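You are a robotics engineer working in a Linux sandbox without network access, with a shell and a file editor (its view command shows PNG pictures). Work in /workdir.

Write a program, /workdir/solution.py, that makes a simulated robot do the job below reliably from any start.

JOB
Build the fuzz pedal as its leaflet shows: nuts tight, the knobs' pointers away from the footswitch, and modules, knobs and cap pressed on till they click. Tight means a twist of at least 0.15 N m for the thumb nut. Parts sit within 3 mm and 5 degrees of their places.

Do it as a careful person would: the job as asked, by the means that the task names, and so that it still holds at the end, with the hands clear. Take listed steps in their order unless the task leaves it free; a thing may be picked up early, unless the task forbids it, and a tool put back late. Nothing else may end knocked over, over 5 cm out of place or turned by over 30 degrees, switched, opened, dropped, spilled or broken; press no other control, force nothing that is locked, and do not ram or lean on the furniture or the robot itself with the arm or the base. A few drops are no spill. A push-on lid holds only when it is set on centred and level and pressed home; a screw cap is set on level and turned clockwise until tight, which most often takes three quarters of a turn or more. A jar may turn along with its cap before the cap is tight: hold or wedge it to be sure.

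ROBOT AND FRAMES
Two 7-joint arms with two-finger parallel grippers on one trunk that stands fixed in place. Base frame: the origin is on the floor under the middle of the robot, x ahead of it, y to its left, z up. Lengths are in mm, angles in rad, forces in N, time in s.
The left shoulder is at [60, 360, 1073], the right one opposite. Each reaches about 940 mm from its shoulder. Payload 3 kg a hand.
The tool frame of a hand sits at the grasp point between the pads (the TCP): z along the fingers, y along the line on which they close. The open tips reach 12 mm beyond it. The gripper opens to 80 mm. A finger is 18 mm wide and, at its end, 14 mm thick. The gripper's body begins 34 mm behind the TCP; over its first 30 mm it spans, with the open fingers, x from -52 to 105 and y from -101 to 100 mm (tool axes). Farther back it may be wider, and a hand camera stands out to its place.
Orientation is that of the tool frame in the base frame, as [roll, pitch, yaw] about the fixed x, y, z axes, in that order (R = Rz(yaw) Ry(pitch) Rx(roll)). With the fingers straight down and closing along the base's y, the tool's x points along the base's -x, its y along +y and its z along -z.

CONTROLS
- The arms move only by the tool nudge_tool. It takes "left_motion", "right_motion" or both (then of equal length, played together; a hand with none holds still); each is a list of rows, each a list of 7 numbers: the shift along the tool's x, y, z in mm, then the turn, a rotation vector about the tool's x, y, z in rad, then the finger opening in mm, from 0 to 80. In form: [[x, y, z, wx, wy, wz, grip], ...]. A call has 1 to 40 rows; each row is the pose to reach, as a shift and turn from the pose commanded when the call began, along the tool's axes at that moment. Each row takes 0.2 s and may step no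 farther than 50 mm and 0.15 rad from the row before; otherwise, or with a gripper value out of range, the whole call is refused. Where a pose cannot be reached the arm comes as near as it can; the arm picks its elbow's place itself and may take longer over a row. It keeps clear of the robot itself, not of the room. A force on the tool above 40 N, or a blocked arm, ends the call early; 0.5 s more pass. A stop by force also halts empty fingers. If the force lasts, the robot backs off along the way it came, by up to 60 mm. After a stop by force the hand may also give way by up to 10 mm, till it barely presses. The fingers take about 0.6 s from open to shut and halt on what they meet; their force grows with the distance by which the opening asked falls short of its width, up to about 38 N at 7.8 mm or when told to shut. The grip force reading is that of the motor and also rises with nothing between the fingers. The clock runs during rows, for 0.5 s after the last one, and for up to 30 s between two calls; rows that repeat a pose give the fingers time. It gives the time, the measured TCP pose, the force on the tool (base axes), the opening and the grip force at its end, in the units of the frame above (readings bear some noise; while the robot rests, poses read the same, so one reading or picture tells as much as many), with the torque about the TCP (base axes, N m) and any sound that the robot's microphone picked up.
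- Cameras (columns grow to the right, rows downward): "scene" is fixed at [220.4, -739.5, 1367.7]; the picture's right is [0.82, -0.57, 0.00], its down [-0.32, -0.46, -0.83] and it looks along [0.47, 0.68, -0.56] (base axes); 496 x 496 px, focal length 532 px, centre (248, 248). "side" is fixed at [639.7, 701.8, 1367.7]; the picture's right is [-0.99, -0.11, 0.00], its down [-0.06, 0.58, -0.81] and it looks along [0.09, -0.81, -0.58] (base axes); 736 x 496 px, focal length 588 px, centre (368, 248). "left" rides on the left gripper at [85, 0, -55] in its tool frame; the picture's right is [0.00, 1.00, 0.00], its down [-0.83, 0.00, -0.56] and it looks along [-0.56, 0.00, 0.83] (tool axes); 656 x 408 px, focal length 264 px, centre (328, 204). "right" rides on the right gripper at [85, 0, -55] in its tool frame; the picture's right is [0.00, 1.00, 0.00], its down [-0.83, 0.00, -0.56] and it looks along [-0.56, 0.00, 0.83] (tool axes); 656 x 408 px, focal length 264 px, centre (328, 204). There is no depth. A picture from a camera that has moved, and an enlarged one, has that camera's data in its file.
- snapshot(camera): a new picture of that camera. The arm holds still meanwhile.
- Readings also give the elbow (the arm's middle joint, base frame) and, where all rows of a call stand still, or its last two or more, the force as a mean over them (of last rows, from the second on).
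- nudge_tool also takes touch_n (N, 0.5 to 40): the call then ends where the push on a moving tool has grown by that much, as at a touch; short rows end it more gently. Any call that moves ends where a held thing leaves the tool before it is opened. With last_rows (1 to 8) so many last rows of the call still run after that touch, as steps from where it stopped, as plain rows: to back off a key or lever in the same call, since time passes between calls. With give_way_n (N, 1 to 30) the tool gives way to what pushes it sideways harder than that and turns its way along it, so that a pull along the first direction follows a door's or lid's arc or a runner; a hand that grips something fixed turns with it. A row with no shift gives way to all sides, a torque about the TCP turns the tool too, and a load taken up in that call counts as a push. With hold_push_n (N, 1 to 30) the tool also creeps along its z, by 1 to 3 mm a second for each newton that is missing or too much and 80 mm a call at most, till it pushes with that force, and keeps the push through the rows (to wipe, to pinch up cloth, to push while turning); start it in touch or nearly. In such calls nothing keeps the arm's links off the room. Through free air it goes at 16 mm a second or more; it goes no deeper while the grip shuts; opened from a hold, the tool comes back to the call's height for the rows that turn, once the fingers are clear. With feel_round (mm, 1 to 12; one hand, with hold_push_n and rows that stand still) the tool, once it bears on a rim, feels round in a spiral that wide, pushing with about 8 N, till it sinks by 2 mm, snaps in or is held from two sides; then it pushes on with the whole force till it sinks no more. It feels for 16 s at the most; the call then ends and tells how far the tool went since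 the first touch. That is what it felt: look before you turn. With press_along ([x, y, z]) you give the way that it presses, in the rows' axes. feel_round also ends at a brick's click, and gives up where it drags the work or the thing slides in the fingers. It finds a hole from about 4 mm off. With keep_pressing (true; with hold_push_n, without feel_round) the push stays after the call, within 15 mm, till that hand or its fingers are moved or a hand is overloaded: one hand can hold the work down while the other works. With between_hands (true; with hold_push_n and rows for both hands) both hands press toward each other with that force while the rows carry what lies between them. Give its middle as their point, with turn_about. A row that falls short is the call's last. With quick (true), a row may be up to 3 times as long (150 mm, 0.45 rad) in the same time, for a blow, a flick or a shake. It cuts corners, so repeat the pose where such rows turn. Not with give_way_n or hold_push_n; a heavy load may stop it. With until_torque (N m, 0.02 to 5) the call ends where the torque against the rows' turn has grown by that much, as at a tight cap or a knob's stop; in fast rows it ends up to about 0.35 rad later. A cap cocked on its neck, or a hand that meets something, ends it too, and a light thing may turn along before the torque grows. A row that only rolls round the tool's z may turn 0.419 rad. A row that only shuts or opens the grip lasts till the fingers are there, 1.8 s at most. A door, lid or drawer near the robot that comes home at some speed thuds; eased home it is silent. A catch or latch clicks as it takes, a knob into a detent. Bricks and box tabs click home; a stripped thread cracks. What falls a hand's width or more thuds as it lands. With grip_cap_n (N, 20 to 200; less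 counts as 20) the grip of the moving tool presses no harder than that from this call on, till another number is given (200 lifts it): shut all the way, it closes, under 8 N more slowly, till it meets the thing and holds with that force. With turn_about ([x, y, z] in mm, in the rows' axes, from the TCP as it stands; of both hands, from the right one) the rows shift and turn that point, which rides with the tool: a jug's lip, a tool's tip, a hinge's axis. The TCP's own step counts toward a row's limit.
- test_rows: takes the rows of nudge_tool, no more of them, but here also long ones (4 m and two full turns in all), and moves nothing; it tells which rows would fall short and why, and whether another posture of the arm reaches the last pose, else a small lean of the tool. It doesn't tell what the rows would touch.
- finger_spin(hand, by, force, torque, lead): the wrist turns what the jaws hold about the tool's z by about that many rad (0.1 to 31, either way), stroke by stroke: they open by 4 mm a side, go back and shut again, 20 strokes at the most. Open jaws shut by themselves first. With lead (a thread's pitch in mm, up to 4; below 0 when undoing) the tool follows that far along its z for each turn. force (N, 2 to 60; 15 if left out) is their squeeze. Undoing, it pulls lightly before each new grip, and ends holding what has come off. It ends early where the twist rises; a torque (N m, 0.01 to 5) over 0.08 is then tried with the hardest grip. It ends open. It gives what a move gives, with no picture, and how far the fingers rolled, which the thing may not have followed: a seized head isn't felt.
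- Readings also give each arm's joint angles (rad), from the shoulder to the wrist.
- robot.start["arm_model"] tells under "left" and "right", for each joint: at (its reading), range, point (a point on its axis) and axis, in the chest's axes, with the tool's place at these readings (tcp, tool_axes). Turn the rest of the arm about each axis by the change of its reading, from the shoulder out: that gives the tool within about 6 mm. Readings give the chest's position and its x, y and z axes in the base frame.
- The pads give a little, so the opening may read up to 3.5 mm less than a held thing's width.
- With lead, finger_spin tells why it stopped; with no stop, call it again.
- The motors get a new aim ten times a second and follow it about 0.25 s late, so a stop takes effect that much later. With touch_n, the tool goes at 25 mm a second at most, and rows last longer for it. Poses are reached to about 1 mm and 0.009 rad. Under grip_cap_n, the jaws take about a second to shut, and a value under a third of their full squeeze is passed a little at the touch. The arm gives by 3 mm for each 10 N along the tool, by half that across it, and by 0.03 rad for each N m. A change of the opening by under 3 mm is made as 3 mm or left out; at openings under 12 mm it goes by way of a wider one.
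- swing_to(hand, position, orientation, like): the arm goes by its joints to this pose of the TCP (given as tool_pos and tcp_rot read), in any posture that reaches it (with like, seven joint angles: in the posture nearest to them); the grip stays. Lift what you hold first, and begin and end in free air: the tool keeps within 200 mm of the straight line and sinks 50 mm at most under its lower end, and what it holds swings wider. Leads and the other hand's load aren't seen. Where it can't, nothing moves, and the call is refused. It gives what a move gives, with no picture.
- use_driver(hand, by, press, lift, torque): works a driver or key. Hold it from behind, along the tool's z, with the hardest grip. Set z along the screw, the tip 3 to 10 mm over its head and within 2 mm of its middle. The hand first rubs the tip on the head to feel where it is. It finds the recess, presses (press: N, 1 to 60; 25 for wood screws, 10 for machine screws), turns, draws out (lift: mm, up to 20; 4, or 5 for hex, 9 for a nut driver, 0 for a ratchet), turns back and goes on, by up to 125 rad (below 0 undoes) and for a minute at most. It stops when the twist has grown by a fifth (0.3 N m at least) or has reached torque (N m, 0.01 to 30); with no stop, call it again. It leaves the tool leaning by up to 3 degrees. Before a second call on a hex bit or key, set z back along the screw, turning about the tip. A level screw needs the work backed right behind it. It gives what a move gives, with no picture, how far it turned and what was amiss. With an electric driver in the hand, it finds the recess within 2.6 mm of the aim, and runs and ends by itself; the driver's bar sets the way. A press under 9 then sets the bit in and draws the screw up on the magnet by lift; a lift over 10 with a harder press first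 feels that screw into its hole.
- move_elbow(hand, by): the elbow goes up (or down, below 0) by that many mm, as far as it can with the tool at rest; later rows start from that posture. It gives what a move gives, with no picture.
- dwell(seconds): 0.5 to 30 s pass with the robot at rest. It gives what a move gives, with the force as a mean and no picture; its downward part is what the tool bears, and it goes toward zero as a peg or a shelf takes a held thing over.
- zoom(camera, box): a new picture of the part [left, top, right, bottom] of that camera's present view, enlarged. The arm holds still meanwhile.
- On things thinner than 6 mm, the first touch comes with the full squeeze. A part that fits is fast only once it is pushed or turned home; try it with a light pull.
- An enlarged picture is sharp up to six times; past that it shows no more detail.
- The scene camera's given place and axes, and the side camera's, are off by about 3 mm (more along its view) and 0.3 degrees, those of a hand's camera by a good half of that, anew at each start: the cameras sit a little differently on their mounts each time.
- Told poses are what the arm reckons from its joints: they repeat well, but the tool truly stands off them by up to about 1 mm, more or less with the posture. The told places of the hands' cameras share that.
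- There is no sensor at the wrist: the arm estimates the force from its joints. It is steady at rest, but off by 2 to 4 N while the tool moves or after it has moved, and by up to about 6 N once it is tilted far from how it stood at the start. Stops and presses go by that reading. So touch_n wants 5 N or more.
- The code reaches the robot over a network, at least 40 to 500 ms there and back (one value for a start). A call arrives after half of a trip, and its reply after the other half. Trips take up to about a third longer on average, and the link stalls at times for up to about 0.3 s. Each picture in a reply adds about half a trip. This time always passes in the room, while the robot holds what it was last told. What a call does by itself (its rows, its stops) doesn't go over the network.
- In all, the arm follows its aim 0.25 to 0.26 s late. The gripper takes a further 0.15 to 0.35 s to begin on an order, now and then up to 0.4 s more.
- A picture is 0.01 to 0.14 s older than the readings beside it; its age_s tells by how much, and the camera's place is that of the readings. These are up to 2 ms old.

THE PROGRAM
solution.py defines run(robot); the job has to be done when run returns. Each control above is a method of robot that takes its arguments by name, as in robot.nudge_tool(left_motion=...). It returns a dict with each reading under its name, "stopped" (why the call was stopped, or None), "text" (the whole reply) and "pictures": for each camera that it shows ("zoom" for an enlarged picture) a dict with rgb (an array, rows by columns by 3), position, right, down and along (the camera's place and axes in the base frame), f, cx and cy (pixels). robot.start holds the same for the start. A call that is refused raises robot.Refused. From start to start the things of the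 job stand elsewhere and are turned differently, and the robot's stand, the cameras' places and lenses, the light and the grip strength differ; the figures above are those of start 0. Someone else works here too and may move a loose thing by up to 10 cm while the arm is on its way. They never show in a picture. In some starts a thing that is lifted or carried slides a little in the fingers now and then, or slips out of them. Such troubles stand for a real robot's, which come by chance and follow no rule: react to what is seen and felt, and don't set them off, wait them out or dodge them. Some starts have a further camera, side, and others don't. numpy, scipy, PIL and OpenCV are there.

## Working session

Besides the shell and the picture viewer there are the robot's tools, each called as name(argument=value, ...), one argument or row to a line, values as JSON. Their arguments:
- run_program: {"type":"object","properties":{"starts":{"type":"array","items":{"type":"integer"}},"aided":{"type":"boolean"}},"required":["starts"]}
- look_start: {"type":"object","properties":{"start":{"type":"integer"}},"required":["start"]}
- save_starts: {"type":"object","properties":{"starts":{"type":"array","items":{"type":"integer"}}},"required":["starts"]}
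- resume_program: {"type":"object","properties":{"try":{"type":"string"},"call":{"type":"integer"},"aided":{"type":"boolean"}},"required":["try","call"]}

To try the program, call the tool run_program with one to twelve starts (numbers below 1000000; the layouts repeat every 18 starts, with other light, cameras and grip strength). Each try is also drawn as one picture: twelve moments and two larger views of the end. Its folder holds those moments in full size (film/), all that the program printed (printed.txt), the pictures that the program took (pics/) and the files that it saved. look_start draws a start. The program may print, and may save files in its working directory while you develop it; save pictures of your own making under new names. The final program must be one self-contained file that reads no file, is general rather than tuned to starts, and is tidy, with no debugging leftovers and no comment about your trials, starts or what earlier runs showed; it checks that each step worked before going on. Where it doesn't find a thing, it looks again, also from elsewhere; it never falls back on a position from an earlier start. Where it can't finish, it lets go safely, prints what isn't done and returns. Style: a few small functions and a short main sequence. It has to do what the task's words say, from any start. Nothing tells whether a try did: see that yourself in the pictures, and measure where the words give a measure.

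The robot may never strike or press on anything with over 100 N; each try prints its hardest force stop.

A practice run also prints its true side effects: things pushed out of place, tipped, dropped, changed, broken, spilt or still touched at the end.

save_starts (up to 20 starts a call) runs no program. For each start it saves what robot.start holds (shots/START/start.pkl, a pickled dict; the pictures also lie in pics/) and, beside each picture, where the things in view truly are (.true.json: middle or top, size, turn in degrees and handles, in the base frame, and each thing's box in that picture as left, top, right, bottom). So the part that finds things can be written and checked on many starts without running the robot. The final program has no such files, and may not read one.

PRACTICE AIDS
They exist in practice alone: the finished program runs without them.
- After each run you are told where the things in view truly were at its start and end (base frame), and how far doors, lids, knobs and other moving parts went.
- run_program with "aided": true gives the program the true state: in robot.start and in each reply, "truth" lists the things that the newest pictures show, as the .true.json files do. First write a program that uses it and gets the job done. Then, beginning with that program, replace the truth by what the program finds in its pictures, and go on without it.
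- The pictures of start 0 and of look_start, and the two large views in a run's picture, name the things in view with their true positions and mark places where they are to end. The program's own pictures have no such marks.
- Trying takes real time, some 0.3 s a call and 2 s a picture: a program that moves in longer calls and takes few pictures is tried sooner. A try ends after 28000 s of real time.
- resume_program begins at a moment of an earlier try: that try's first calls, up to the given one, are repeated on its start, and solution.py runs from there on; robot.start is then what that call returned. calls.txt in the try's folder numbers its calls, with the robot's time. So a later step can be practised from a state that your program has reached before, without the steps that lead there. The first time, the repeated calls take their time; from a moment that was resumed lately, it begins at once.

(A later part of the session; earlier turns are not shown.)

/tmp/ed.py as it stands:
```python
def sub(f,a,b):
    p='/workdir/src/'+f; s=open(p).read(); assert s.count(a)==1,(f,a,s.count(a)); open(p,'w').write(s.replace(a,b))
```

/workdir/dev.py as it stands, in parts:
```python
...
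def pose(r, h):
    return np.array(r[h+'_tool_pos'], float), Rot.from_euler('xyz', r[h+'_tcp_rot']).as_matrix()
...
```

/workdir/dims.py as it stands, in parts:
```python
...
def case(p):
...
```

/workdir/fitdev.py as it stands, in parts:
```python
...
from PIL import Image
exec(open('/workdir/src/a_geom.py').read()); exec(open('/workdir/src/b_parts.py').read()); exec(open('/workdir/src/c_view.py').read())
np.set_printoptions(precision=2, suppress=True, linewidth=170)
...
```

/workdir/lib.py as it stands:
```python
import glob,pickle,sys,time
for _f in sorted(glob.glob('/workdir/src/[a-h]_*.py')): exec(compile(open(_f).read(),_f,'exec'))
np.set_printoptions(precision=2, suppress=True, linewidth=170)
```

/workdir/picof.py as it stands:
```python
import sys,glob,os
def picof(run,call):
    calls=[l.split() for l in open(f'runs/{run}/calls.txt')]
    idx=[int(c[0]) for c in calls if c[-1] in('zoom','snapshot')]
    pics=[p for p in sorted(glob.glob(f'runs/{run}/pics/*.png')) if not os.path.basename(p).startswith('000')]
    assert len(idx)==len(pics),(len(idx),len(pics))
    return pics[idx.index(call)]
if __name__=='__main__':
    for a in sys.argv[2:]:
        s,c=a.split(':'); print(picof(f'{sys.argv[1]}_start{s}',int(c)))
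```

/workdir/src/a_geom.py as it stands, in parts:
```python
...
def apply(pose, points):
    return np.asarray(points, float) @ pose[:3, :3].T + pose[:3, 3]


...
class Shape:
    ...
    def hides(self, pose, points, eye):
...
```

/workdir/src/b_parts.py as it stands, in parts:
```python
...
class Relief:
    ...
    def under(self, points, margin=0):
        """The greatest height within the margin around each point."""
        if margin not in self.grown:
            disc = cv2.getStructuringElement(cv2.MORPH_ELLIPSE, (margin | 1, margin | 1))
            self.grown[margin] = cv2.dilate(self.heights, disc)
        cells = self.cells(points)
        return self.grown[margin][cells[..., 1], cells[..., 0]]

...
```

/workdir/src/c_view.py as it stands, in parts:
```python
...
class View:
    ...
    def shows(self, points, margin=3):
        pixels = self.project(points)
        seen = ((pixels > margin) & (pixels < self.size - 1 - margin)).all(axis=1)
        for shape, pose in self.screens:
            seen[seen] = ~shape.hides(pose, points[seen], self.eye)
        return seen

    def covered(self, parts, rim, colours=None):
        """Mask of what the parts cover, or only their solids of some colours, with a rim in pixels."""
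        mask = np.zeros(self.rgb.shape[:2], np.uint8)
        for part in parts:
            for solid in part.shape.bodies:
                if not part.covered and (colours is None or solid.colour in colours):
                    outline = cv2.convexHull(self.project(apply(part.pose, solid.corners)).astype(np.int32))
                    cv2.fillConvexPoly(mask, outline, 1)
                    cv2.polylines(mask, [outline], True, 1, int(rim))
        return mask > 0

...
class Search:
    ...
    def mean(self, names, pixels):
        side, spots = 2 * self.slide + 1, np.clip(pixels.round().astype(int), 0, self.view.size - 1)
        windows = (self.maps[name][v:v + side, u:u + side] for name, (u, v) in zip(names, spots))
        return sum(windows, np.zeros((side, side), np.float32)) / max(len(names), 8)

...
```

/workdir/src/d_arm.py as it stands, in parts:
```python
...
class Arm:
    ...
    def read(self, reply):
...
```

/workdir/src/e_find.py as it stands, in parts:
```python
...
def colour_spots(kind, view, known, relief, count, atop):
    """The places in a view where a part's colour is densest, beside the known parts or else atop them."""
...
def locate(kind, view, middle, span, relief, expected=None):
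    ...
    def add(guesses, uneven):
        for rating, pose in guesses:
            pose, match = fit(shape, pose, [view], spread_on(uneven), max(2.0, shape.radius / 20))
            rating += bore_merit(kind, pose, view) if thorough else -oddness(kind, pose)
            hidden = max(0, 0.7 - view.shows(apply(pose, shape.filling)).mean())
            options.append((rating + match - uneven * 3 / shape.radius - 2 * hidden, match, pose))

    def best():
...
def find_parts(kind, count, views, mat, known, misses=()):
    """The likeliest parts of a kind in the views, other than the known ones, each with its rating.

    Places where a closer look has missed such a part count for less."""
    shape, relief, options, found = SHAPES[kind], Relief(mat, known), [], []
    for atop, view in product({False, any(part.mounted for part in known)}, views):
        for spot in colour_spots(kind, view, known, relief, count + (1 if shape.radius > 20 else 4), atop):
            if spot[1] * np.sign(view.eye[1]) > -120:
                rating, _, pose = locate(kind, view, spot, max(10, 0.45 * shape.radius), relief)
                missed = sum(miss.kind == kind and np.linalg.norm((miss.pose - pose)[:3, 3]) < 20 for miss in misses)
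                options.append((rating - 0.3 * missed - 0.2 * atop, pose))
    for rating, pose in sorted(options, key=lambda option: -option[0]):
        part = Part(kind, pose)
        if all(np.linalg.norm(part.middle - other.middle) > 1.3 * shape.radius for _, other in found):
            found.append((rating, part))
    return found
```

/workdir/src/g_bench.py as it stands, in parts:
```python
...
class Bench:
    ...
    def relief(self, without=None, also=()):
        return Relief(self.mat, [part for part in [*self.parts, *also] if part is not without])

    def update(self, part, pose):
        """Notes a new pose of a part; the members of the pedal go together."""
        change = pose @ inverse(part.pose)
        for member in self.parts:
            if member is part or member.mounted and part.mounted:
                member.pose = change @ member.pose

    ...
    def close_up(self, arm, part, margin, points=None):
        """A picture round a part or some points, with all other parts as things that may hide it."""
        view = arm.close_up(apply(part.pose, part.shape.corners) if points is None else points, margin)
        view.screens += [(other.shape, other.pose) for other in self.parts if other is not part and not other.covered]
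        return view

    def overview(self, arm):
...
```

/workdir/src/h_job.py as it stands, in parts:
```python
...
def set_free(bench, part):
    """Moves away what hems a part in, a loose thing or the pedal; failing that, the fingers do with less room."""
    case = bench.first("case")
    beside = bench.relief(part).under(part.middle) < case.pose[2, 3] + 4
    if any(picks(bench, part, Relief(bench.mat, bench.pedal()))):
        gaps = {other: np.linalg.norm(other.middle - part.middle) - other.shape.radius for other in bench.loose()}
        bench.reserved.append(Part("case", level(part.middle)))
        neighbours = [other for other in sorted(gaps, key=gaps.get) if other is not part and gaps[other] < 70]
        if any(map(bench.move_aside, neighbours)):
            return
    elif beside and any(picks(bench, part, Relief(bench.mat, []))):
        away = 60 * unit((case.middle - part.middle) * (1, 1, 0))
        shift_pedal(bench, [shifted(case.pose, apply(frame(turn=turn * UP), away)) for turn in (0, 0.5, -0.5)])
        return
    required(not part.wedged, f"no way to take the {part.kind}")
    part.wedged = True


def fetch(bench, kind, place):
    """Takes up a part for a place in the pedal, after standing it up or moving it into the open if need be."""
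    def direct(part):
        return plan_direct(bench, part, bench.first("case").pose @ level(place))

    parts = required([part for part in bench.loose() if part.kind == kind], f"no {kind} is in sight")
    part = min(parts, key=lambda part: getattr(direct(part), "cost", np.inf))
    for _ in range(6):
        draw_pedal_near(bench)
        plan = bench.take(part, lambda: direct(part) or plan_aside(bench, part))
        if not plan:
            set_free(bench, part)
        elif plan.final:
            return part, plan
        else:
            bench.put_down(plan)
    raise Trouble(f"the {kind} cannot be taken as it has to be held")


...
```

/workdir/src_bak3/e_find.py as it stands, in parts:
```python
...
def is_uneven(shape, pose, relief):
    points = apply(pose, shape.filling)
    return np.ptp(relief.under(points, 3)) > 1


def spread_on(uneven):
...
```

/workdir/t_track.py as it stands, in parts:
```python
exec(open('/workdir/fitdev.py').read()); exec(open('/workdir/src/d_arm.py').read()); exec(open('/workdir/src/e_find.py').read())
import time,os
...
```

```bash
cd /workdir && cat src/d_arm.py src/f_plan.py
```

```text
# ---------------------------------------------------------------- the hands

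TIP, PLAY = 12.0, 6.0
PITCH, TIGHT, BEARING = 0.8, 0.3, 5.0
PUSHES = (24, 30, 36, 40)
EASY_POSTURE = [0, 0.2, 0, 2.1, 0, 0.9]
DOWN = frame(turn=(0, np.pi, 0))
MOUNT = frame((85, 0, -55), (0, -np.radians(34.25), 0)) @ level((0, 0, 0), np.pi / 2)
# Edges of the two fingers that the hand's camera sees, in the tool frame with the jaws shut.
FINGER_CORNERS = np.array([
    [(9, -13.9, 9.17), (9, -8.86, 9.55), (9, -8.95, -6.07), (9, -14.05, -6.07),
     (9, -15.43, -6.2), (10, -21.48, -16.81), (9, -7.27, -6.46), (-9, -7.27, -6.5)],
    [(9, 14.22, 9.33), (9, 9.09, 9.59), (9, 9.23, -6.18), (9, 14.31, -6.19),
     (9, 15.65, -6.01), (10, 21.51, -16.39), (9, 7.39, -6.57), (-9, 7.37, -6.57)]])
FINGER_EDGES = [(0, 1), (1, 2), (3, 0), (4, 5), (6, 7)]


def finger_solids():
    rings = [[(-x, 0, z), (x, 0, z), (x, y, z), (-x, y, z)]
             for x, y, z in ((11, 26, -34), (10, 21.5, -17), (9.2, 14.5, -5), (9.2, 14.2, TIP))]
    return [Solid(low, high, None) for low, high in zip(rings, rings[1:])]


FINGER = Shape(finger_solids())
PALM = Shape([box((-32, 32), (-101, 101), (-64, -34), None), box((-52, -32), (-25, 25), (-70, -46), None),
              box((60, 105), (-15, 15), (-80, -36), None), rod(0, 0, 48, (-160, -64), None, sides=8)])


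def finger_poses(gap):
    return [spin @ frame((0, gap / 2, 0)) for spin in spins(2)]


def finger_points(gap):
    return np.vstack([apply(pose, FINGER.filling) for pose in finger_poses(gap)])


class FingerEdges:
    """The fingers' sharp edges at an opening, in the form that fit takes."""
    middle, radius = np.zeros(3), 0

    def __init__(self, gap):
        corners = FINGER_CORNERS + np.array([[(0, -gap / 2, 0)], [(0, gap / 2, 0)]])
        start, end = (corners[:, ends].reshape(-1, 3) for ends in np.transpose(FINGER_EDGES))
        shares = np.linspace(0.2, 0.8, 12)
        self.points = np.vstack([start + share * (end - start) for share in shares])
        self.along = np.vstack([unit(end - start)] * len(shares))

    def contours(self, pose, eye, gap):
        return apply(pose, self.points), self.along @ pose[:3, :3].T, np.ones(len(self.points), bool)


def hand_pose(place, yaw=0.0, tilt=(0, 0, 0)):
    """Fingers down, turned by yaw and then tilted by a rotation vector."""
    return frame(place, tilt) @ level((0, 0, 0), yaw) @ DOWN


def tilt_of(hand):
    axis = np.cross(-UP, hand[:3, 2])
    return unit(axis) * np.arctan2(np.linalg.norm(axis), -hand[2, 2])


def backed_off(hand, height):
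    """The hand raised in the plane between its jaws, so that neither finger comes down on what it is to grip."""
    return shifted(hand, height * unit(UP - hand[2, 1] * hand[:3, 1]))


def wrapped(angle):
    return (angle + np.pi) % (2 * np.pi) - np.pi


class Arm:
    """One arm with its gripper and camera. Its poses are reckoned from the camera's told place."""

    def __init__(self, robot, name):
        self.robot, self.name, self.side = robot, name, 1 if name == "left" else -1
        model = robot.start["arm_model"][name]
        self.shoulder = np.array(model["point"][0]) + robot.start["chest position"]
        self.roll_sense = np.sign(np.dot(model["axis"][-1], model["tool_axes"][2]))
        self.roll_range = sorted(self.roll_sense * np.array(model["range"][-1]))
        self.mount, self.grey, self.opening = MOUNT, np.full(3, 60.0), 80.0
        self.offset, self.twist, self.slack = np.zeros(3), np.zeros(3), frame()
        self.held, self.hold, self.clicked = None, None, False
        self.focus = robot.start["pictures"][name]["f"]
        self.read(robot.start)

    def read(self, reply):
        turn = Rotation.from_euler("xyz", reply[self.name + "_tcp_rot"]).as_rotvec()
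        self.told = frame(reply[self.name + "_tool_pos"], turn)
        self.gap, joints = reply[self.name + "_finger_gap"], reply[self.name + "_joint angles"]
        self.roll, self.elbow_drift = self.roll_sense * joints[-1], abs(joints[2])
        self.stopped, self.torque = reply.get("stopped"), reply[self.name + "_ft_torque"][2]
        self.clicked |= bool(re.search("heard.*(snap|click)", reply.get("text", "")))
        self.reckon()

    def reckon(self):
        self.pose = shifted(turned(self.told, self.twist), self.offset)
        if self.held:
            self.held.pose = self.pose @ self.hold

    def picture(self, box=None):
        """The whole view of the hand's camera, or a box of it enlarged."""
        if box is None:
            picture = self.robot.snapshot(camera=self.name)["pictures"][self.name]
        else:
            picture = self.robot.zoom(camera=self.name, box=[int(edge) for edge in box])["pictures"]["zoom"]
        axes = np.transpose([picture[name] for name in ("right", "down", "along")])
        pose = frame(picture["position"], Rotation.from_matrix(axes).as_rotvec()) @ inverse(MOUNT)
        self.offset, self.twist = pose[:3, 3] - self.told[:3, 3], turn_of(pose @ inverse(self.told))
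        self.reckon()
        fingers = [(FINGER, self.pose @ pose) for pose in finger_poses(self.gap)]
        return View(picture["rgb"], picture["f"], (picture["cx"] - 0.5, picture["cy"] - 0.5),
                    self.pose @ self.mount, self.grey, fingers)

    def close_up(self, points, margin):
        """An enlarged picture that holds the points with a margin."""
        local = apply(inverse(self.pose @ self.mount), points)
        pixels = self.focus * local[:, :2] / np.maximum(local[:, 2:], 30)
        low, high, whole = pixels.min(axis=0), pixels.max(axis=0), np.array([328, 204])
        half = whole * np.clip((((high - low) / 2 + margin * self.focus / local[:, 2].mean()) / whole).max(), 0.17, 1)
        middle = np.clip((low + high) / 2 + whole, half, 2 * whole - half)
        return self.picture([*(middle - half), *(middle + half)])

    def calibrate(self):
        """Finds how the camera really sits, from where it sees the open fingers."""
        view = self.picture((128, 159, 528, 408))
        view.screens = []
        guesses = [self.pose @ frame(offset) for offset in product((0, -2, 2, -4, 4), repeat=3)]
        seen, _ = best_fit(FingerEdges(self.gap), guesses, [view], [2] * 3 + [0.001] * 3, 2.5)
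        self.mount = inverse(seen) @ view.pose

    def see_held(self):
        """Measures how the held part sits in the fingers."""
        view = self.close_up(apply(self.held.pose, self.held.shape.corners), 6)
        pose = refind(self.held, view, [1, 0.08, 0.3, 0.01, 0.02, 0.02], self.pose[:3, [0, 2, 1]])
        self.hold = inverse(self.pose) @ pose
        self.reckon()

    def heading(self, place):
        return np.arctan2(*(place - self.shoulder)[1::-1])

    def wrist_turn(self, hand):
        """How far the last joint stands from the middle of its range."""
        yaw = yaw_of(frame(turn=-tilt_of(hand)) @ hand @ DOWN)
        return wrapped(yaw - self.heading(hand[:3, 3]) + 0.85 * self.side)

    def effort(self, hand):
        """How awkward a pose of the hand is; infinite where it is out of reach."""
        place, fingers, tilt = hand[:3, 3], hand[:3, 2], np.linalg.norm(tilt_of(hand))
        back = self.shoulder - place
        stretch = np.linalg.norm(back + 207 * fingers - 88 * unit(back - fingers * (back @ fingers)))
        aside, turn = abs(wrapped(np.arctan2(fingers[1], fingers[0]) - self.heading(place))), abs(self.wrist_turn(hand))
        if stretch > 711 or turn > 2.5 or (tilt > 0.65 and aside < 1.0):
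            return np.inf
        return tilt + max(0, stretch - 685) / 100 + 0.1 * max(0, turn - 1.5)

    def path(self, start, goal, step=45.0):
        """Evenly spaced poses from start to goal that keep the last joint within its range."""
        ends = [np.r_[hand[:3, 3], self.wrist_turn(hand) + self.heading(hand[:3, 3]) - 0.85 * self.side, tilt_of(hand)]
                for hand in (start, goal)]
        change = ends[1] - ends[0]
        count = int(max(np.linalg.norm(change[:3]) / step, (abs(change[3]) + np.linalg.norm(change[4:])) / 0.135)) + 1
        return [hand_pose(way[:3], way[3], way[4:]) for way in np.linspace(*ends, count + 1)[1:]]

    def nudge(self, rows, **options):
        self.read(self.robot.nudge_tool(**{self.name + "_motion": np.array(rows, float).tolist()}, **options))

    def work(self, rows, opening=0, **options):
        """Runs through rows of a depth along the fingers and a turn about them."""
        self.nudge([(0, 0, depth, 0, 0, turn, opening) for depth, turn in rows], **options)
        self.slack = frame()

    def play(self, poses, **options):
        """Runs through poses. Rows count from the commanded pose, which is off the hand's by some slack."""
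        steps = [inverse(self.pose @ self.slack) @ pose for pose in poses]
        self.nudge([(*step[:3, 3], *turn_of(step), self.opening) for step in steps], **options)
        miss = inverse(self.pose) @ poses[-1]
        followed = not self.stopped and np.linalg.norm(miss[:3, 3]) < 2 and np.linalg.norm(turn_of(miss)) < 0.015
        self.slack = frame(0.7 * miss[:3, 3], 0.7 * turn_of(miss)) if followed else frame()

    def move(self, goal, step=45.0, **options):
        """Moves in a line; gives False where the arm was stopped on the way."""
        for _ in range(12):
            poses = self.path(self.pose, goal, step)
            most = 20 if step > 10 else 38
            self.play(poses + [goal] * 2 if len(poses) <= most else poses[:most], **options)
            if self.stopped or len(poses) <= most:
                break
        return not self.stopped

    def go(self, goal, step=45.0, **options):
        """Moves through free air."""
        arrived = self.move(goal, step, **options) and np.linalg.norm(self.pose[:3, 3] - goal[:3, 3]) < 12
        required(arrived, f"the {self.name} hand did not get where it was to go")

    def rise(self, height):
        if self.pose[2, 3] < height - 1:
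            self.go(shifted(self.pose, (height - self.pose[2, 3]) * UP), 15 if self.held else 30)

    def withdraw(self, goal):
        """Goes to a pose high over the table, and into an easy posture there if the elbow has drifted aside."""
        self.rise(goal[2, 3] - 100)
        self.move(goal)
        if self.elbow_drift > 0.7 or np.linalg.norm((self.pose - goal)[:3, 3]) > 12:
            angles = Rotation.from_matrix(goal[:3, :3]).as_euler("xyz").tolist()
            self.read(self.robot.swing_to(hand=self.name, position=goal[:3, 3].tolist(), orientation=angles,
                                          like=EASY_POSTURE + [self.roll_sense * self.roll]))
            self.slack = frame()

    def park(self):
        self.withdraw(hand_pose((540, 430 * self.side, 1000), -1.2 * self.side))

    def grip(self, opening):
        self.opening = float(opening)
        self.play([self.pose] * 2)

    def release(self, by=8.0, rise=25):
        self.held = None
        self.grip(min(80, self.gap + by))
        self.move(shifted(self.pose, rise * UP), 8)

    def feel(self, width):
        """Feels round with the held part, which bears on a rim, till it sinks in."""
        self.work([(0, 0)] * 2, hold_push_n=8, feel_round=width)

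    def press(self, forces):
        """Pushes straight down with one force after the other till the held part clicks; gives whether it has."""
        way = [shifted(self.pose, -depth * UP) for depth in range(1, 41)]
        for force in forces:
            if not self.clicked:
                self.play(way, touch_n=force)
        return self.clicked

    def screw(self):
        """Turns the held nut clockwise as far as the wrist allows; gives whether it resisted.

        The hand bears down while it turns, so that the light case does not turn along."""
        turns = np.linspace(0, np.clip(self.roll_range[1] - 1.0 - self.roll, 0, 4.7), 13)
        depths = PITCH * turns / (2 * np.pi)
        rows = [(0, 0), *zip(depths + BEARING, turns), *[(depths[-1], turns[-1])] * 2]
        self.work(rows, until_torque=TIGHT)
        return "torque" in (self.stopped or "")

    def wind_up(self, idle):
        """Turns the held nut on in small steps; gives whether the twist, less the idle reading, got tight."""
        aim, felt = self.pose[2, 3] - BEARING, []
        self.work([(BEARING, 0)])
        while len(felt) < 3 or len(felt) < 14 and 0.05 < np.mean(felt[-3:]) < TIGHT:
            self.work([(0, 0.035), (0, 0.07)])
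            felt.append(self.torque - idle)
        self.work([(aim - self.pose[2, 3], 0)])
        return np.mean(felt[-3:]) >= TIGHT

    def turn_back(self, height):
        """Lets go of the nut and turns back by a whole number of its corners, with the hand at a height."""
        corners = np.clip((self.roll - self.roll_range[0] - 0.25) // (np.pi / 6), 0, 9)
        depth = self.pose[2, 3] - height
        self.work([(0, 0), *((depth, -turn) for turn in np.linspace(0, corners * np.pi / 6, 13))], 33)


# ---------------------------------------------------------------- planning

Grasp = namedtuple("Grasp", "pose width cost tilt")
Plan = namedtuple("Plan", "cost arm grasp goal final", defaults=[False])


def cheapest(plans):
    return min(plans, key=lambda plan: plan.cost, default=None)


def grips(point, angles, width, bites, most=-1, cost=0.0):
    """Ways to close on a point of a part, at angles to its x axis or (None) along its z axis.

    The fingertips pass the point by one of the bites; most is the tilt for which the pedal leaves room."""
    hands = [frame(point, (np.pi / 2, 0, 0)) if angle is None else hand_pose(point, np.radians(angle - 90))
             for angle in angles]
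    return [(hand @ half, width, bites, most, cost + 0.1 * (most < 0)) for hand in hands for half in spins(2)]


ALL_ROUND = range(0, 180, 15)
MODULE_GRIPS = [grip for angle, width, most in ((90, 16, 0), (0, 12.1, -1), (None, 19, -1))
                for grip in grips((0, 0, 9.5), [angle], width, (1.5, 0, -1.5, -3), most)]
GRIPS = {"case": grips((-58.4, 0, 33), [0], 3.2, (6,), 0.3) + grips((-58.4, -32, 33), [0], 3.2, (6,), 0.3, 0.4),
         "battery": grips((-1, 0, 13), [90], 26.4, (2,), 0) + grips((0, 0, 13), [0], 48, (5,))
         + grips((-16, 0, 13), [90], 26.4, (3, 0), cost=0.5) + grips((13, 0, 13), [90], 26.4, (3, 0), cost=0.5),
         "board": grips((*SWITCH, 15), [90], 18, (2,), 0.15) + grips((*SWITCH, 32), ALL_ROUND[::2], 12, (5,))
         + [grip for shaft in SHAFTS for grip in grips((*shaft, 29), ALL_ROUND[::2], 7.7, (7,))],
         "red": MODULE_GRIPS, "yellow": MODULE_GRIPS,
         "lid": grips((2, 0, 14), [0], 10, (7, 4), 0.15) + grips((2, 0, 14), [90], 40, (7, 4), 0.3, 0.1),
         "nut": grips((0, 0, 8.5), ALL_ROUND[::2], 24.2, (2.5, 1), 0)
         + grips((0, 0, 6), ALL_ROUND[::2], 24.2, (2, 1), cost=0.2),
         "knob": grips((0, 0, 8.25), ALL_ROUND, 18.8, (4, 0.5, -2), 0) + grips((0, 0, 8.25), [None], 16.5, (3, 0)),
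         "cap": grips((0, 0, 6.6), ALL_ROUND, 24.1, (3, -0.5), 0)}
TILTS = (0, 0.15, -0.15, 0.3, -0.3, 0.42, -0.42, 0.55, -0.55)
STEEPEST = 0.85
# The play of the jaws and the margin round the fingers, from grazing what stands beside a part to ample room.
ROOMS = [(-2, 0), (PLAY / 2, 0), (PLAY, 2), (16, 2)]
# The lean from which a part rights itself when let go.
SAFE_LEAN = dict.fromkeys(["battery", "red", "yellow", "nut", "cap"], 0.31) | {"knob": 0.45}


def grasps(part, direct):
    """Poses of the hand on a part, in the part's frame. A wedged part may be taken off its middle."""
    slides = (0, 4, -4) if part.wedged and not direct else (0,)
    for square, width, bites, most, cost in GRIPS[part.kind]:
        sides = [side for side in (square @ quarter for quarter in QUARTERS) if (part.pose @ side)[2, 2] < -0.4]
        for side, tilt, slide, (rank, bite) in product(sides, TILTS, slides, enumerate(bites)):
            if abs(tilt) <= most or not direct:
                pose = side @ frame(turn=(0, tilt, 0)) @ frame((slide, 0, bite - TIP))
                if not PALM.nears(apply(inverse(pose), part.shape.corners), 3):
                    yield Grasp(pose, width, cost + 0.15 * rank + 0.5 * abs(tilt) + 0.05 * abs(slide), tilt)


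def has_room(hand, gap, relief, margin=2):
    return (relief.clearance(apply(hand, finger_points(gap)), margin) > 0.45 * margin
            and relief.clearance(apply(hand, PALM.filling), 3 * margin) > 3)


def tightness(hand, grasp, relief, wedged):
    """How cramped the fingers are round a part, from 0 for ample room; infinite where they do not fit."""
    rooms = ROOMS if wedged else ROOMS[2:]
    fits = list(takewhile(lambda room: has_room(hand, grasp.width + room[0], relief, room[1]), rooms))
    return len(rooms) - len(fits) if fits else np.inf


def opening_for(part, grasp):
    return grasp.width + (PLAY / 2 if part.wedged else PLAY)


def picks(bench, part, relief, direct=False):
    """The ways to take a part up from where it lies."""
    pose = relief.settle(part)
    for grasp, arm in product(grasps(part, direct), bench.arms):
        hand = pose @ grasp.pose
        effort = arm.effort(hand)
        if effort < 1.2 and (tight := tightness(hand, grasp, relief, part.wedged)) < np.inf:
            change = 0.1 * min(angle_between(arm.pose, hand), 1) if arm is bench.active else 0.15
            yield Plan(effort + grasp.cost + change + 0.3 * tight, arm, grasp, None)


def plan_direct(bench, part, seat):
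    """The best way to bring a part to a pose with a single grasp, if there is one."""
    found, relief = [], bench.relief(part)
    for plan, twin in product(picks(bench, part, relief, True), part.twins):
        hand = seat @ twin @ plan.grasp.pose
        effort = plan.arm.effort(hand)
        if effort < 0.8 and relief.clearance(apply(hand, PALM.filling), 6) > 2:
            swing = abs(plan.arm.wrist_turn(hand) - plan.arm.wrist_turn(part.pose @ plan.grasp.pose))
            found.append(plan._replace(cost=plan.cost + effort + 0.03 * swing, goal=seat @ twin, final=True))
    return cheapest(found)


def toppled(grasp):
    """The turn of a part that is tipped onto its next side, with the hand's camera going over the top."""
    return inverse(grasp.pose @ frame(turn=(0, np.pi / 2 - grasp.tilt, 0)))


def stand_ups(bench, part, relief):
    """The picks after which a part can be stood upright, or laid on its side if it is upside down.

    Each has the part's new turn as its goal."""
    for plan in picks(bench, part, relief):
        for goal in [toppled(plan.grasp)] if part.inverted else part.ends:
            hand = goal @ plan.grasp.pose
            lean = np.linalg.norm(tilt_of(hand)) - STEEPEST
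            if lean < SAFE_LEAN.get(part.kind, 0) and (lean < -0.2 or hand[2, 0] > 0):
                yield plan._replace(cost=plan.cost + 3 * max(0, lean), goal=goal)


def is_ready(bench, part, relief):
    """Whether a part can be taken just as it has to be held over each of its places in the pedal."""
    plans = [plan for plan in picks(bench, part, relief, True) if plan.cost < 0.6]
    return all(any(plan.arm.effort(seat.pose @ twin @ plan.grasp.pose) < 0.7 for plan in plans for twin in part.twins)
               for seat in bench.reserved if seat.kind == part.kind)


def can_stand_up(bench, part, relief):
    return any(stand_ups(bench, part, relief))


def free_spots(bench, part, arm, relief):
    """Places on the bare mat with room for a part and the fingers round it, the handiest first."""
    grid = np.stack(np.meshgrid(np.arange(-150, 151, 15), np.arange(-345, 346, 15), 0), axis=-1).reshape(-1, 3)
    spots = apply(bench.mat.pose, grid)
    spots = spots[relief.under(spots, int(min(part.shape.radius + 16, 40))) < spots[:, 2] + 1]
    stretch = np.linalg.norm((spots - arm.shoulder)[:, :2], axis=1)
    return spots[np.argsort(np.linalg.norm(spots - part.middle, axis=1) + 3 * (stretch - 700).clip(0))]


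def let_down(shape, pose, grasp):
    """A part as near to a resting pose as the hand can put it."""
    tilt, ground = tilt_of(pose @ grasp), apply(pose, shape.corners)[:, 2].min()
    leaning = turned(pose, unit(tilt) * min(0, STEEPEST - np.linalg.norm(tilt)))
    return resting(shape, leaning, np.r_[apply(pose, shape.middle)[:2], ground])


def landings(bench, part, plan, relief, count):
    """The plan with its goal on each of the handiest free spots, in every turn that the hand can reach."""
    arm, grasp = plan.arm, plan.grasp.pose
    turn = arm.wrist_turn(part.pose @ grasp)
    for spot in free_spots(bench, part, arm, relief)[:count]:
        goals = [resting(part.shape, spin @ plan.goal, spot) for spin in spins(12)]
        for goal in sorted(goals, key=lambda goal: abs(arm.wrist_turn(goal @ grasp) - turn)):
            hand = let_down(part.shape, goal, grasp) @ grasp
            if (arm.effort(hand) < 1.2 and np.abs(relief.under(apply(goal, part.shape.filling), 6) - spot[2]).max() < 1
                    and has_room(hand, plan.grasp.width + PLAY, relief)):
                yield plan._replace(goal=goal)


def find_room(bench, part, plans, suits):
    """One of the plans with a free spot for its goal, where the part then lies so that it suits."""
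    relief = bench.relief(part, also=bench.reserved)
    for (count, stride), plan in product(((25, 1), (200, 11)), sorted(plans, key=lambda plan: plan.cost)[:6]):
        for landing in islice(landings(bench, part, plan, relief, count), 0, 30 * stride, stride):
            if suits(bench, part.at(landing.goal), relief):
                return landing
    return None


def plan_aside(bench, part):
    """The best way to put a part on a free spot: ready to be mounted or, failing that, ready to be stood up."""
    relief = bench.relief(part)
    shifts = (plan._replace(goal=squared(part.pose)) for plan in picks(bench, part, relief))
    return (find_room(bench, part, stand_ups(bench, part, relief), can_stand_up if part.inverted else is_ready)
            or find_room(bench, part, shifts, can_stand_up))


def finished_pedal(pose):
    return [Part("case", pose), *(Part(kind, pose @ level(place)) for kind, place in STEPS)]


def route_to(case, goal):
    """Copies of the case along its way to a goal."""
    turn = turn_of(inverse(case.pose) @ goal)
    return [Part("case", shifted(case.pose @ frame(turn=share * turn), share * (goal - case.pose)[:3, 3]))
            for share in np.linspace(0.1, 1, 7)]


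def in_the_way(bench, route):
    swept = Relief(bench.mat, route)
    return [part for part in bench.loose()
            if swept.under(apply(part.pose, part.shape.filling), 8).max() > bench.mat.pose[2, 3] + 20]


def plan_route(bench, goals):
    """The way of the case to that one of the goals for which there is the least to clear."""
    routes = [route_to(bench.first("case"), goal) for goal in goals]
    return min(routes, key=lambda route: sum(part.shape.radius + 20 for part in in_the_way(bench, route)))


def to_clear(bench, route):
    """The parts in the way of the case, and those that the pedal would hem in at its end."""
    pedal, parts = finished_pedal(route[-1].pose), in_the_way(bench, route)
    for part in bench.loose():
        if part not in parts and np.linalg.norm(part.middle - pedal[0].middle) < 200:
            relief = Relief(bench.mat, pedal + [other for other in bench.loose() if other is not part])
            if not any(plan.cost < 1.1 for plan in stand_ups(bench, part, relief)):
                parts.append(part)
    return parts
```

```bash
cd /workdir && cat t_a4.py; cat t_atop.py | head -60; cat exp.py; cat hooks.py
```

```text
exec(open('t_atop.py').read().split("if __name__")[0])
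def state(run,call):
    L=open(f'runs/{run}/log.txt').read().split('\n'); i=next(k for k,l in enumerate(L) if 'SURVEY' in l and int(l[1:].split()[0])>=call)
    mat=Part('mat',level(np.array(re.search(r'mat \[(.*?)\]',L[i])[1].split(),float),np.radians(float(re.search(r'yaw (\S+)',L[i])[1]))))
    rows=[l for l in L[i+1:i+13] if ' yaw ' in l and 'TAKE' not in l]; n=sum('True' in l for l in rows)
    P=[(l.split()[2],np.array(re.search(r'\] +\w+ \[(.*?)\]',l)[1].split(),float),float(re.search(r'yaw (\S+)',l)[1]),float(re.search(r'lean (\S+)',l)[1]),'True' in l) for l in rows]
    R=level((0,0,0),np.radians(P[0][2])); pose=shifted(R,P[0][1]-apply(R,SHAPES['case'].middle))
    return mat,pedal_at(pose,n-1),[p for p in P if not p[4]]
if __name__=='__main__':
  for run in sys.argv[1:]:
    for k,(c0,c1) in enumerate(surveys(run)):
        if not k: continue
        views=[view_at(run,c) for c in (c0,c1)]; mat,known,old=state(run,c1); due=STEPS[len(known)-1][0] if len(known)<12 else ''; line=f'{run} {c0} due {due}:'; t0=time.time(); seat=[known[0].pose@level(STEPS[len(known)-1][1])] if due else [frame()]
        for kind in dict.fromkeys(KIT):
            k=KIT.count(kind)-sum(p.kind==kind for p in known)
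            if not k or os.environ.get("DUE") and kind!=due: continue
            got=find_parts(kind,k,views,mat,known)
            for r,p in got[:k]:
                known.append(p); os_=[o for o in old if o[0]==kind]; o=min(os_,key=lambda o:np.linalg.norm(o[1]-p.middle)) if os_ else None
                if o is None or np.linalg.norm(o[1]-p.middle)>5 or abs(o[3]-np.degrees(lean_of(p.pose)))>15 and kind not in SOCKETS: line+=f' {kind} NEW {r:.2f} {p.middle.round()} l{np.degrees(lean_of(p.pose)):.0f} was {o and (o[1].round(),o[3])};'
            if kind==due: line+=' ['+' '.join(f'{r:.2f}'+'s'*bool(np.linalg.norm(p.middle-apply(seat[0],p.shape.middle))<8) for r,p in got[:k+2])+']'
        print(line,f'{time.time()-t0:.0f}s',flush=True)
exec(open('/workdir/lib.py').read())
import json,os,re
from PIL import Image
from picof import picof
def campose(c):
    return frame(c['position'],Rotation.from_matrix(np.transpose([c[k] for k in('right','down','along')])).as_rotvec())
def view_at(run,call):
    fs=[picof(run,call+i) for i in range(5)]
    J=[json.load(open(g[:-3]+'json')) for g in fs]; I=[np.array(Image.open(g).convert('RGB')) for g in fs]
    boxes = [(left, top, left + 246, top + 153) for top in (27, 180) for left in (82, 328)]
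    ev=[t*(I[0][b:d,a:c].mean((0,1))/t.mean((0,1))) for t,(a,b,c,d) in zip(I[1:],boxes)]
    rgb=np.vstack([np.hstack(ev[:2]),np.hstack(ev[2:])]).clip(0,255).astype(np.uint8); c=J[1]; T=campose(c); hand=T@inverse(MOUNT)
    v=View(rgb,c['f'],(c['cx']-.5,c['cy']-.5),T,None,[(FINGER,hand@p) for p in finger_poses(80)]); v.grey=mat_grey(v); return v
def surveys(run):
    c=[int(l.split()[0]) for l in open(f'runs/{run}/calls.txt') if l.split()[-1]=='snapshot']
    return list(zip(c[::2],c[1::2]))
def pedal_at(pose,count):
    seq=[(k,p) for k,s in SEATS.items() for p in s.places][:count]
    parts=[Part('case',pose)]+[Part(k,pose@level(p)) for k,p in seq]
    for p in parts: p.mounted=True
    if count>4:
        parts[5].shape=SHAPES['shut case']
        for p in parts[:5]: p.covered=True
    return parts
if __name__=='__main__':
    run='068_start19'; views=[view_at(run,c) for c in (607,613)]; mat=find_mat(views); print(mat.pose[:3,3])
    known=pedal_at(level((690.84,-3.28,747.7),np.radians(-1.7)),9)
    for v in views:
        print([s.round() for s in colour_spots('knob',v,known,747.5,5,True)])
    m=[v.colours((v.eye[2]-747)/v.f)['dark'] for v in views]
    Image.fromarray(np.vstack([np.hstack([v.rgb[250:650,:500] if i==0 else v.rgb[250:650,-500:], np.dstack([mm[250:650,:500] if i==0 else mm[250:650,-500:]]*3).astype(np.uint8)*255]) for i,(v,mm) in enumerate(zip(views,m))])).save('v/a.jpg')
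    for r,p in find_parts('knob',1,views,mat,known): print(round(r,2),p.middle,np.degrees(lean_of(p.pose)).round())
_nudge=Arm.nudge; RNG=np.random.default_rng(); DROPS=[]; EARLY=RNG.random()<0.35; BENCH=[]
_engage=Bench.engage
def engage(s,arm): BENCH[:]=[s]; _engage(s,arm)
Bench.engage=engage
def nudge(s,rows,**k):
    rows=np.array(rows,float)
    if s.held and not s.held.mounted and not k and not rows[:,6].any() and np.linalg.norm(rows[-1,:3])>15 and len(DROPS)<4 and s.gap>3 and (EARLY or s.held.kind in('lid','nut','knob','cap')) and DROPS.count(s.held.kind)<(2 if s.held.kind=='knob' else 1):
        at=apply(inverse(BENCH[0].first('case').pose)@s.pose,rows[:,:3]+s.hold[:3,3]); over=np.flatnonzero((np.abs(at[:,:2])<(60,75)).all(1))
        if len(over) and RNG.random()<0.4:
            n=int(RNG.choice(over))+1; rows=np.vstack([rows,rows[-1:],rows[-1:],rows[-1:]])[:n+3]; rows[max(n-2,0):,6]=min(80,s.gap+12)
            _nudge(s,rows); _nudge(s,[[0]*6+[0]]*2); s.stopped='dropped'; DROPS.append(s.held.kind)
            say('DROPPED',s.held.kind,s.pose[:3,3],s.gap); print('DROP',s.held.kind); return
    _nudge(s,rows,**k)
Arm.nudge=nudge
# development only: logging, overlays, checkpoints
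import os,traceback
from PIL import Image
np.set_printoptions(precision=2, suppress=True, linewidth=200)
CALLS=[0]; MADE=[0]; LIMIT=[int(open("/workdir/limit.txt").read())]; NOW=[0.0]; PIC=[0]; LAST={}; T0=time.time(); TAG=[str(os.getpid())+'-'+str(int(T0)%100000)]
class Spy:
    def __init__(s,r): s.r=r; s.start=r.start; s.Refused=r.Refused
    def __getattr__(s,n):
        f=getattr(s.r,n)
        def g(**k):
            CALLS[0]+=1; MADE[0]+=1
            if MADE[0]>LIMIT[0]: raise SystemExit('call limit')
            try: out=f(**k)
            except s.Refused as e: say('REFUSED',e); raise
            NOW[0]=out.get('time_s',NOW[0]); LAST['r']=out
            if out.get('truth'): LAST['t']=out['truth']
            return out
        return g
def ptxt(p): return f'{p[:3,3]} yaw {np.degrees(yaw_of(p)):.1f} lean {np.degrees(lean_of(p)):.1f}'
def extra(text): return ' | '.join(l for l in text.split('\n') if l and not l.startswith(('time_s','left_','right_','chest','stops so far','left joints allow','right joints allow'))).replace('the force on the tool changed by as much as was asked','TOUCH').replace("; the commanded pose now lies on the row's line, as far along as the tool got",'').replace('; the commanded pose is now the measured one','')[:300]
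def say(*a): print(f'[{CALLS[0]} {NOW[0]:.0f}s]',*a,file=open('log.txt','a'))
def F(s): return np.array(LAST['r'][s.name+'_wrist_force'])
_play=Arm.play
def play(s,poses,**k):
    _play(s,poses,**k); g=poses[-1]
    say('   ',s.name[0],len(poses),s.pose[:3,3],'e',s.pose[:3,3]-g[:3,3],(turn_of(s.pose@inverse(g))*1000).round(),'F',F(s),'g',round(s.opening,1),s.gap,k or '',extra(LAST['r'].get('text','')),'q',np.array(LAST['r'][s.name+'_joint angles']).round(1)[[0,1,2,4,5,6]] if len(poses)>8 and not k else '')
Arm.play=play
_work=Arm.work
def work(s,rows,opening=0,**k):
    q=s.roll; _work(s,rows,opening,**k); T=LAST['r'].get('truth') or []
    lid=[t['yaw'] for t in T if t['name']=='pedal lid']; nut=[t for t in T if t['name']=='thumb nut' and np.linalg.norm(np.array(t['centre'])-s.pose[:3,3])<25]
    say('  work',len(rows),f'd {rows[-1][0]:.1f} t {rows[-1][1]:.2f} q {q:.2f}>{s.roll:.2f}',s.pose[:3,3].round(1),'F',F(s),'T',s.torque,s.gap,'STOP'+extra(LAST['r'].get('text',''))[10:70] if s.stopped else '',(lid[0],(nut[0]['yaw']-lid[0])%360,nut[0]['centre'][2]) if lid and nut else '')
Arm.work=work
_twist=Arm.wind_up
def twist(s,idle):
    r=_twist(s,idle); say('  TWIST',round(idle,2),r); return r
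Arm.wind_up=twist
_feel=Arm.feel
def feel(s,w):
    p=s.pose[:3,3]; _feel(s,w); say('  FEEL',w,s.pose[:3,3]-p,'F',F(s),extra(LAST['r'].get('text','')))
Arm.feel=feel
def sname(shape): return next(n for n,x in SHAPES.items() if x is shape) if shape is not FINGER else 'FINGER'
def dump(what,part,view,args):
    pickle.dump(dict(what=what,call=CALLS[0],kind=part.kind,shape=sname(part.shape),pose=part.pose,args=args,jpg=cv2.imencode('.jpg',view.rgb,[1,96])[1],f=view.f,centre=view.centre,cam=view.pose,grey=view.grey,screens=[(sname(a),b) for a,b in view.screens],truth=LAST['r'].get('truth')),open('fits.pkl','ab'))
_best_fit=best_fit
def best_fit(*a):
    INNER[0]+=1
    try: return _best_fit(*a)
    finally: INNER[0]-=1
def overlay(view,shape,pose,k=1.0):
    im=cv2.resize(view.rgb,None,fx=k,fy=k,interpolation=cv2.INTER_CUBIC)
    _,px,n,sharp=view.contours(shape,pose,4/view.scale(apply(pose,shape.middle)))
    for p,s in zip(px,sharp): cv2.circle(im,tuple(int(round(x)) for x in ((p+0.5)*k-0.5)*16),12,(0,255,255) if s else (255,0,255),-1,cv2.LINE_AA,4)
    return im
KINDS={'nine volt battery':'battery','circuit board':'board','pedal lid':'lid','red clipping module':'red','yellow clipping module':'yellow','thumb nut':'nut','pedal knob':'knob','footswitch cap':'cap','pedal board':'mat','pedal case':'case'}
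def versus(name,shape,out):
    mid=apply(out,shape.middle); ts=[t for t in LAST['r'].get('truth') or [] if KINDS.get(t['name'])==name.replace('shut case','lid')]
    if not ts: return ''
    t=min(ts,key=lambda t:np.linalg.norm(mid-t['centre'])); return f"| T {np.round(mid-t['centre'],1)} yaw {(t['yaw']+270)%360-180:.0f} tilt {t['tilt']}"
_fit=fit; INNER=[0]; MATCH={}
def note(what,shape,pose,view,out,m):
    if view.rgb.shape[1]<=656:
        name=next((n for n,s in SHAPES.items() if s is shape),'fingers'); PIC[0]+=1; os.makedirs('o',exist_ok=True)
        Image.fromarray(overlay(view,shape,out)).save(f'o/{CALLS[0]:04d}_{name}.jpg',quality=85)
        say(' ',what,name,m,ptxt(out),'d',apply(out,shape.middle)-apply(pose,shape.middle),np.degrees(turn_of(out@inverse(pose))).round(1),versus(name,shape,out))
def fit(shape,pose,views,*a,**k):
    out,m=_fit(shape,pose,views,*a,**k); MATCH[out.tobytes()]=m
    if not INNER[0] and isinstance(shape,Shape): note('fit',shape,pose,views[-1],out,f'm {m:.2f}')
    return out,m
_refind=refind
def refind(part,view,*a):
    INNER[0]+=1; MATCH.clear(); dump('refind',part,view,a)
    try: out=_refind(part,view,*a)
    except Trouble: note('REFIND FAILED',part.shape,part.pose,view,part.pose,f'best {max(MATCH.values()):.2f}'); raise
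    finally: INNER[0]-=1
    note('refind',part.shape,part.pose,view,out,f'm {MATCH[out.tobytes()]:.2f}/{len(MATCH)}'); return out
_locate=locate
def locate(kind,view,middle,span,relief,expected=None):
    INNER[0]+=1; MATCH.clear(); r,m,out=_locate(kind,view,middle,span,relief,expected); INNER[0]-=1
    if expected is not None: dump('look',Part(kind,expected),view,(cv2.imencode('.png',((relief.heights-700)*20).clip(0,60000).astype(np.uint16))[1],out))
    note('locate',SHAPES[kind],shifted(out,middle-apply(out,SHAPES[kind].middle)),view,out,f'r {r:.2f} m {m:.2f} z {out[:3,2].round(1)}'); return r,m,out
_survey=Bench.survey
def survey(s,*a,**k):
    _survey(s,*a,**k); say('SURVEY mat',ptxt(s.mat.pose))
    for p in s.parts: say('  ',p.kind,p.middle,f'yaw {np.degrees(yaw_of(p.pose)):.1f} lean {np.degrees(lean_of(p.pose)):.1f}',p.mounted or '')
Bench.survey=survey
_take=Bench.take
def take(s,part,planner):
    say('TAKE',part.kind,part.middle); p=_take(s,part,planner)
    if not p: say('NO WAY'); return p
    say('TOOK',p.arm.name,f'w {p.grasp.width} cost {p.cost:.2f} tilt {np.linalg.norm(tilt_of(p.arm.pose)):.2f}',p.final and 'final' or 'aside '+ptxt(p.goal)); return p
Bench.take=take
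_let_go=Bench.let_go
def let_go(s):
    e=sys.exc_info()[1]; msg=f'TROUBLE {e} '+'>'.join(f.name for f in traceback.extract_tb(e.__traceback__) if f.filename!='<string>'); say(msg); print(CALLS[0],msg); _let_go(s)
Bench.let_go=let_go
_insert=insert
def insert(b,arm,seat):
    _insert(b,arm,seat); say('INSERTED',arm.held.kind,ptxt(inverse(b.first('case').pose@seat)@arm.held.pose))
_attempt=attempt
def attempt(b,step,*d):
    if b.known: checkpoint(b,step.__name__+(d[0] if d and isinstance(d[0],str) else ''))
    return _attempt(b,step,*d)
class Pk(pickle.Pickler):
    def persistent_id(s,o):
        if isinstance(o,Shape): return ('shape',next(n for n,x in SHAPES.items() if x is o))
        if isinstance(o,Spy): return ('robot',)
        if o is cv2.error: return ('cv2',)
        if isinstance(o,type) and o.__name__ in('Bench','Arm','Part','Plan','Grasp','Refused','Trouble'): return ('class',o.__name__)
def checkpoint(b,tag):
    os.makedirs('/workdir/cp',exist_ok=True); Pk(open(f'/workdir/cp/{tag}_{CALLS[0]}_{NOW[0]:.1f}.pkl','wb')).dump((CALLS[0],b)); say('CHECKPOINT',tag,f'real {time.time()-T0:.0f}s')
def restore(robot):
    t=robot.start.get('time_s',0)
    if not t: return None
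    here=np.array([robot.start[n+'_tool_pos'] for n in('left','right')])
    class Un(pickle.Unpickler):
        def persistent_load(s,i): return cv2.error if i[0]=='cv2' else SHAPES[i[1]] if i[0]=='shape' else robot if i[0]=='robot' else robot.Refused if i[1]=='Refused' else globals()[i[1]]
    if os.path.exists('/workdir/force.txt'):
        n,b=Un(open(open('/workdir/force.txt').read().strip(),'rb')).load(); b.known=False; CALLS[0]=n
        for p in b.parts+b.reserved: p.wedged=False
        for a in b.arms: a.held=None; a.read(robot.start)
        return b
    for f in sorted([f for f in glob.glob('/workdir/cp/*.pkl') if -0.15<t-float(f.rsplit('_',1)[1][:-4])<6],key=os.path.getmtime)[::-1]:
        n,b=Un(open(f,'rb')).load()
        for p in b.parts+b.reserved: p.wedged=False
        if np.abs(np.array([a.told[:3,3] for a in b.arms])-here).max()<1: CALLS[0]=n; NOW[0]=t; say('RESTORED',f); return b
_run=run
def run(robot):
    global Bench
    robot=Spy(robot); b=restore(robot)
    if b is None and robot.start.get('time_s',0):
        old=pickle.load(open('/workdir/shots/3/start.pkl','rb')); robot.start={**old,**robot.start,'pictures':old['pictures']}
    if b is not None:
        Bench=lambda r: b
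        done=[p for p in b.parts if p.mounted]; base=inverse(b.first('case').pose); inner=attempt
        def skipping(b,step,*d):
            if step is draw_pedal_near and b.home is not None: return
            if step is mount and any(p.kind==d[0] and np.linalg.norm((base@p.pose)[:2,3]-d[1][:2])<5 for p in done): return
            return inner(b,step,*d)
        globals()['attempt']=skipping
    _run(robot); print(f'real {time.time()-T0:.0f}s')
if os.path.exists('/workdir/exp.py'): exec(open('/workdir/exp.py').read())
```

```bash
cd /workdir && cp -r src src_bak8 && cat /tmp/ed.py && python - <<'EOF'
exec(open('/tmp/ed.py').read())
sub('c_view.py','''    def covered(self, parts, rim, colours=None):''','''    def behind(self, parts):
        """The view with some parts as further things that may stand in front."""
        view = copy(self)
        view.screens = self.screens + [(part.shape, part.pose) for part in parts if not part.covered]
        return view

    def doubled(self, shape, points):
        """The share of the points that are in line with a known part of this shape."""
        beyond = 2 * points - self.eye
        return sum(shape.hides(pose, beyond, self.eye).mean() for other, pose in self.screens if other is shape)

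    def covered(self, parts, rim, colours=None):''')
sub('e_find.py','''            hidden = max(0, 0.7 - view.shows(apply(pose, shape.filling)).mean())
            options.append((rating + match - uneven * 3 / shape.radius - 2 * hidden, match, pose))
''','''            points = apply(pose, shape.filling)
            doubt = max(0, 0.7 - view.shows(points).mean(), view.doubled(shape, points) - 0.4)
            options.append((rating + match - uneven * 3 / shape.radius - 2 * doubt, match, pose))
''')
sub('e_find.py','''        for spot in colour_spots(kind, view, known, relief, count + (1 if shape.radius > 20 else 4), atop):
''','''        view = view.behind(known) if atop else view
        for spot in colour_spots(kind, view, known, relief, count + (1 if shape.radius > 20 else 4), atop):
''')
sub('e_find.py','0.2 * atop','0.35 * atop')
sub('g_bench.py','''        view.screens += [(other.shape, other.pose) for other in self.parts if other is not part and not other.covered]
        return view
''','''        return view.behind(other for other in self.parts if other is not part)
''')
sub('g_bench.py','''    def update(self, part, pose):''','''    def lies_low(self, part):
        """Whether a part lies on the mat or the table, and not on another thing."""
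        return self.relief(part).under(part.middle) < self.mat.pose[2, 3] + 4

    def update(self, part, pose):''')
sub('h_job.py','''    beside = bench.relief(part).under(part.middle) < case.pose[2, 3] + 4
''','')
sub('h_job.py','elif beside and','elif bench.lies_low(part) and')
sub('h_job.py','''key=lambda part: getattr(direct(part), "cost", np.inf))''','''key=lambda part: (bench.lies_low(part), getattr(direct(part), "cost", np.inf)))''')
EOF
ls runs | grep 069; grep -n "DROPPED\|TROUBLE" runs/069_start28/log.txt runs/069_start34/log.txt | cut -c1-170
```

```text
def sub(f,a,b):
    p='/workdir/src/'+f; s=open(p).read(); assert s.count(a)==1,(f,a,s.count(a)); open(p,'w').write(s.replace(a,b))
069_start19
069_start25
069_start26
069_start27
069_start28
069_start29
069_start30
069_start31
069_start32
069_start33
069_start34
069_start35
runs/069_start28/log.txt:240:[210 374s] TROUBLE the right hand did not get where it was to go attempt>mount>put_in>insert>travel>go>required
runs/069_start28/log.txt:379:[331 620s] DROPPED lid [ 779.63 -228.46  834.14] 0.0
runs/069_start28/log.txt:381:[331 620s] TROUBLE the right hand did not get where it was to go attempt>mount>put_in>insert>travel>go>required
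runs/069_start28/log.txt:443:[385 731s] DROPPED nut [689.97  75.17 835.94] 0.0
runs/069_start28/log.txt:445:[385 731s] TROUBLE the right hand did not get where it was to go attempt>mount>put_in>insert>travel>go>required
runs/069_start28/log.txt:648:[568 1168s] DROPPED knob [729.64  58.54 834.92] 0.0
runs/069_start28/log.txt:650:[568 1168s] TROUBLE the left hand did not get where it was to go attempt>mount>put_in>insert>travel>go>required
runs/069_start28/log.txt:715:[625 1279s] DROPPED knob [729.45  16.62 834.67] 0.0
runs/069_start28/log.txt:717:[625 1279s] TROUBLE the right hand did not get where it was to go attempt>mount>put_in>insert>travel>go>required
runs/069_start28/log.txt:776:[676 1381s] TROUBLE the knob is not where it was attempt>mount>put_in>fetch>take>miss
runs/069_start28/log.txt:810:[705 1476s] TROUBLE the knob is not where it was attempt>mount>put_in>fetch>take>miss
runs/069_start28/log.txt:854:[742 1615s] TROUBLE the knob is not where it was attempt>mount>put_in>fetch>take>miss
runs/069_start28/log.txt:933:[809 1802s] TROUBLE the knob is not where it was attempt>mount>put_in>fetch>take>miss
runs/069_start28/log.txt:958:[829 1857s] TROUBLE the knob is not where it was attempt>mount>put_in>fetch>take>miss
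runs/069_start28/log.txt:996:[861 1935s] TROUBLE the lid is not seen where it should be run>attempt
runs/069_start34/log.txt:123:[107 247s] TROUBLE the red is not where it was attempt>mount>put_in>fetch>take>miss
runs/069_start34/log.txt:382:[335 800s] DROPPED nut [685.24 -61.54 836.43] 0.0
runs/069_start34/log.txt:384:[335 800s] TROUBLE the right hand did not get where it was to go attempt>mount>put_in>insert>travel>go>required
runs/069_start34/log.txt:499:[439 1068s] DROPPED knob [720.34  37.7  835.08] 0.0
runs/069_start34/log.txt:501:[439 1068s] TROUBLE the right hand did not get where it was to go attempt>mount>put_in>insert>travel>go>required
runs/069_start34/log.txt:537:[471 1153s] DROPPED knob [722.65  34.91 835.88] 0.0
runs/069_start34/log.txt:539:[471 1153s] TROUBLE the right hand did not get where it was to go attempt>mount>put_in>insert>travel>go>required
runs/069_start34/log.txt:638:[558 1384s] TROUBLE the knob does not go into its place attempt>mount>put_in>insert
runs/069_start34/log.txt:711:[621 1537s] TROUBLE the knob is not where it was attempt>mount>put_in>fetch>take>approach>look>miss
runs/069_start34/log.txt:747:[651 1616s] TROUBLE the lid is not seen where it should be attempt>mount>put_in>insert>see_pedal>refind>required
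runs/069_start34/log.txt:785:[681 1712s] TROUBLE no way to take the knob attempt>mount>put_in>fetch>set_free>required
runs/069_start34/log.txt:819:[709 1779s] TROUBLE the lid is not seen where it should be attempt>mount>put_in>insert>see_pedal>refind>required
runs/069_start34/log.txt:856:[740 1872s] TROUBLE the knob is out of reach attempt>mount>put_in>fetch>take>approach>required
runs/069_start34/log.txt:887:[764 1989s] TROUBLE the knob is not where it was run>attempt
```

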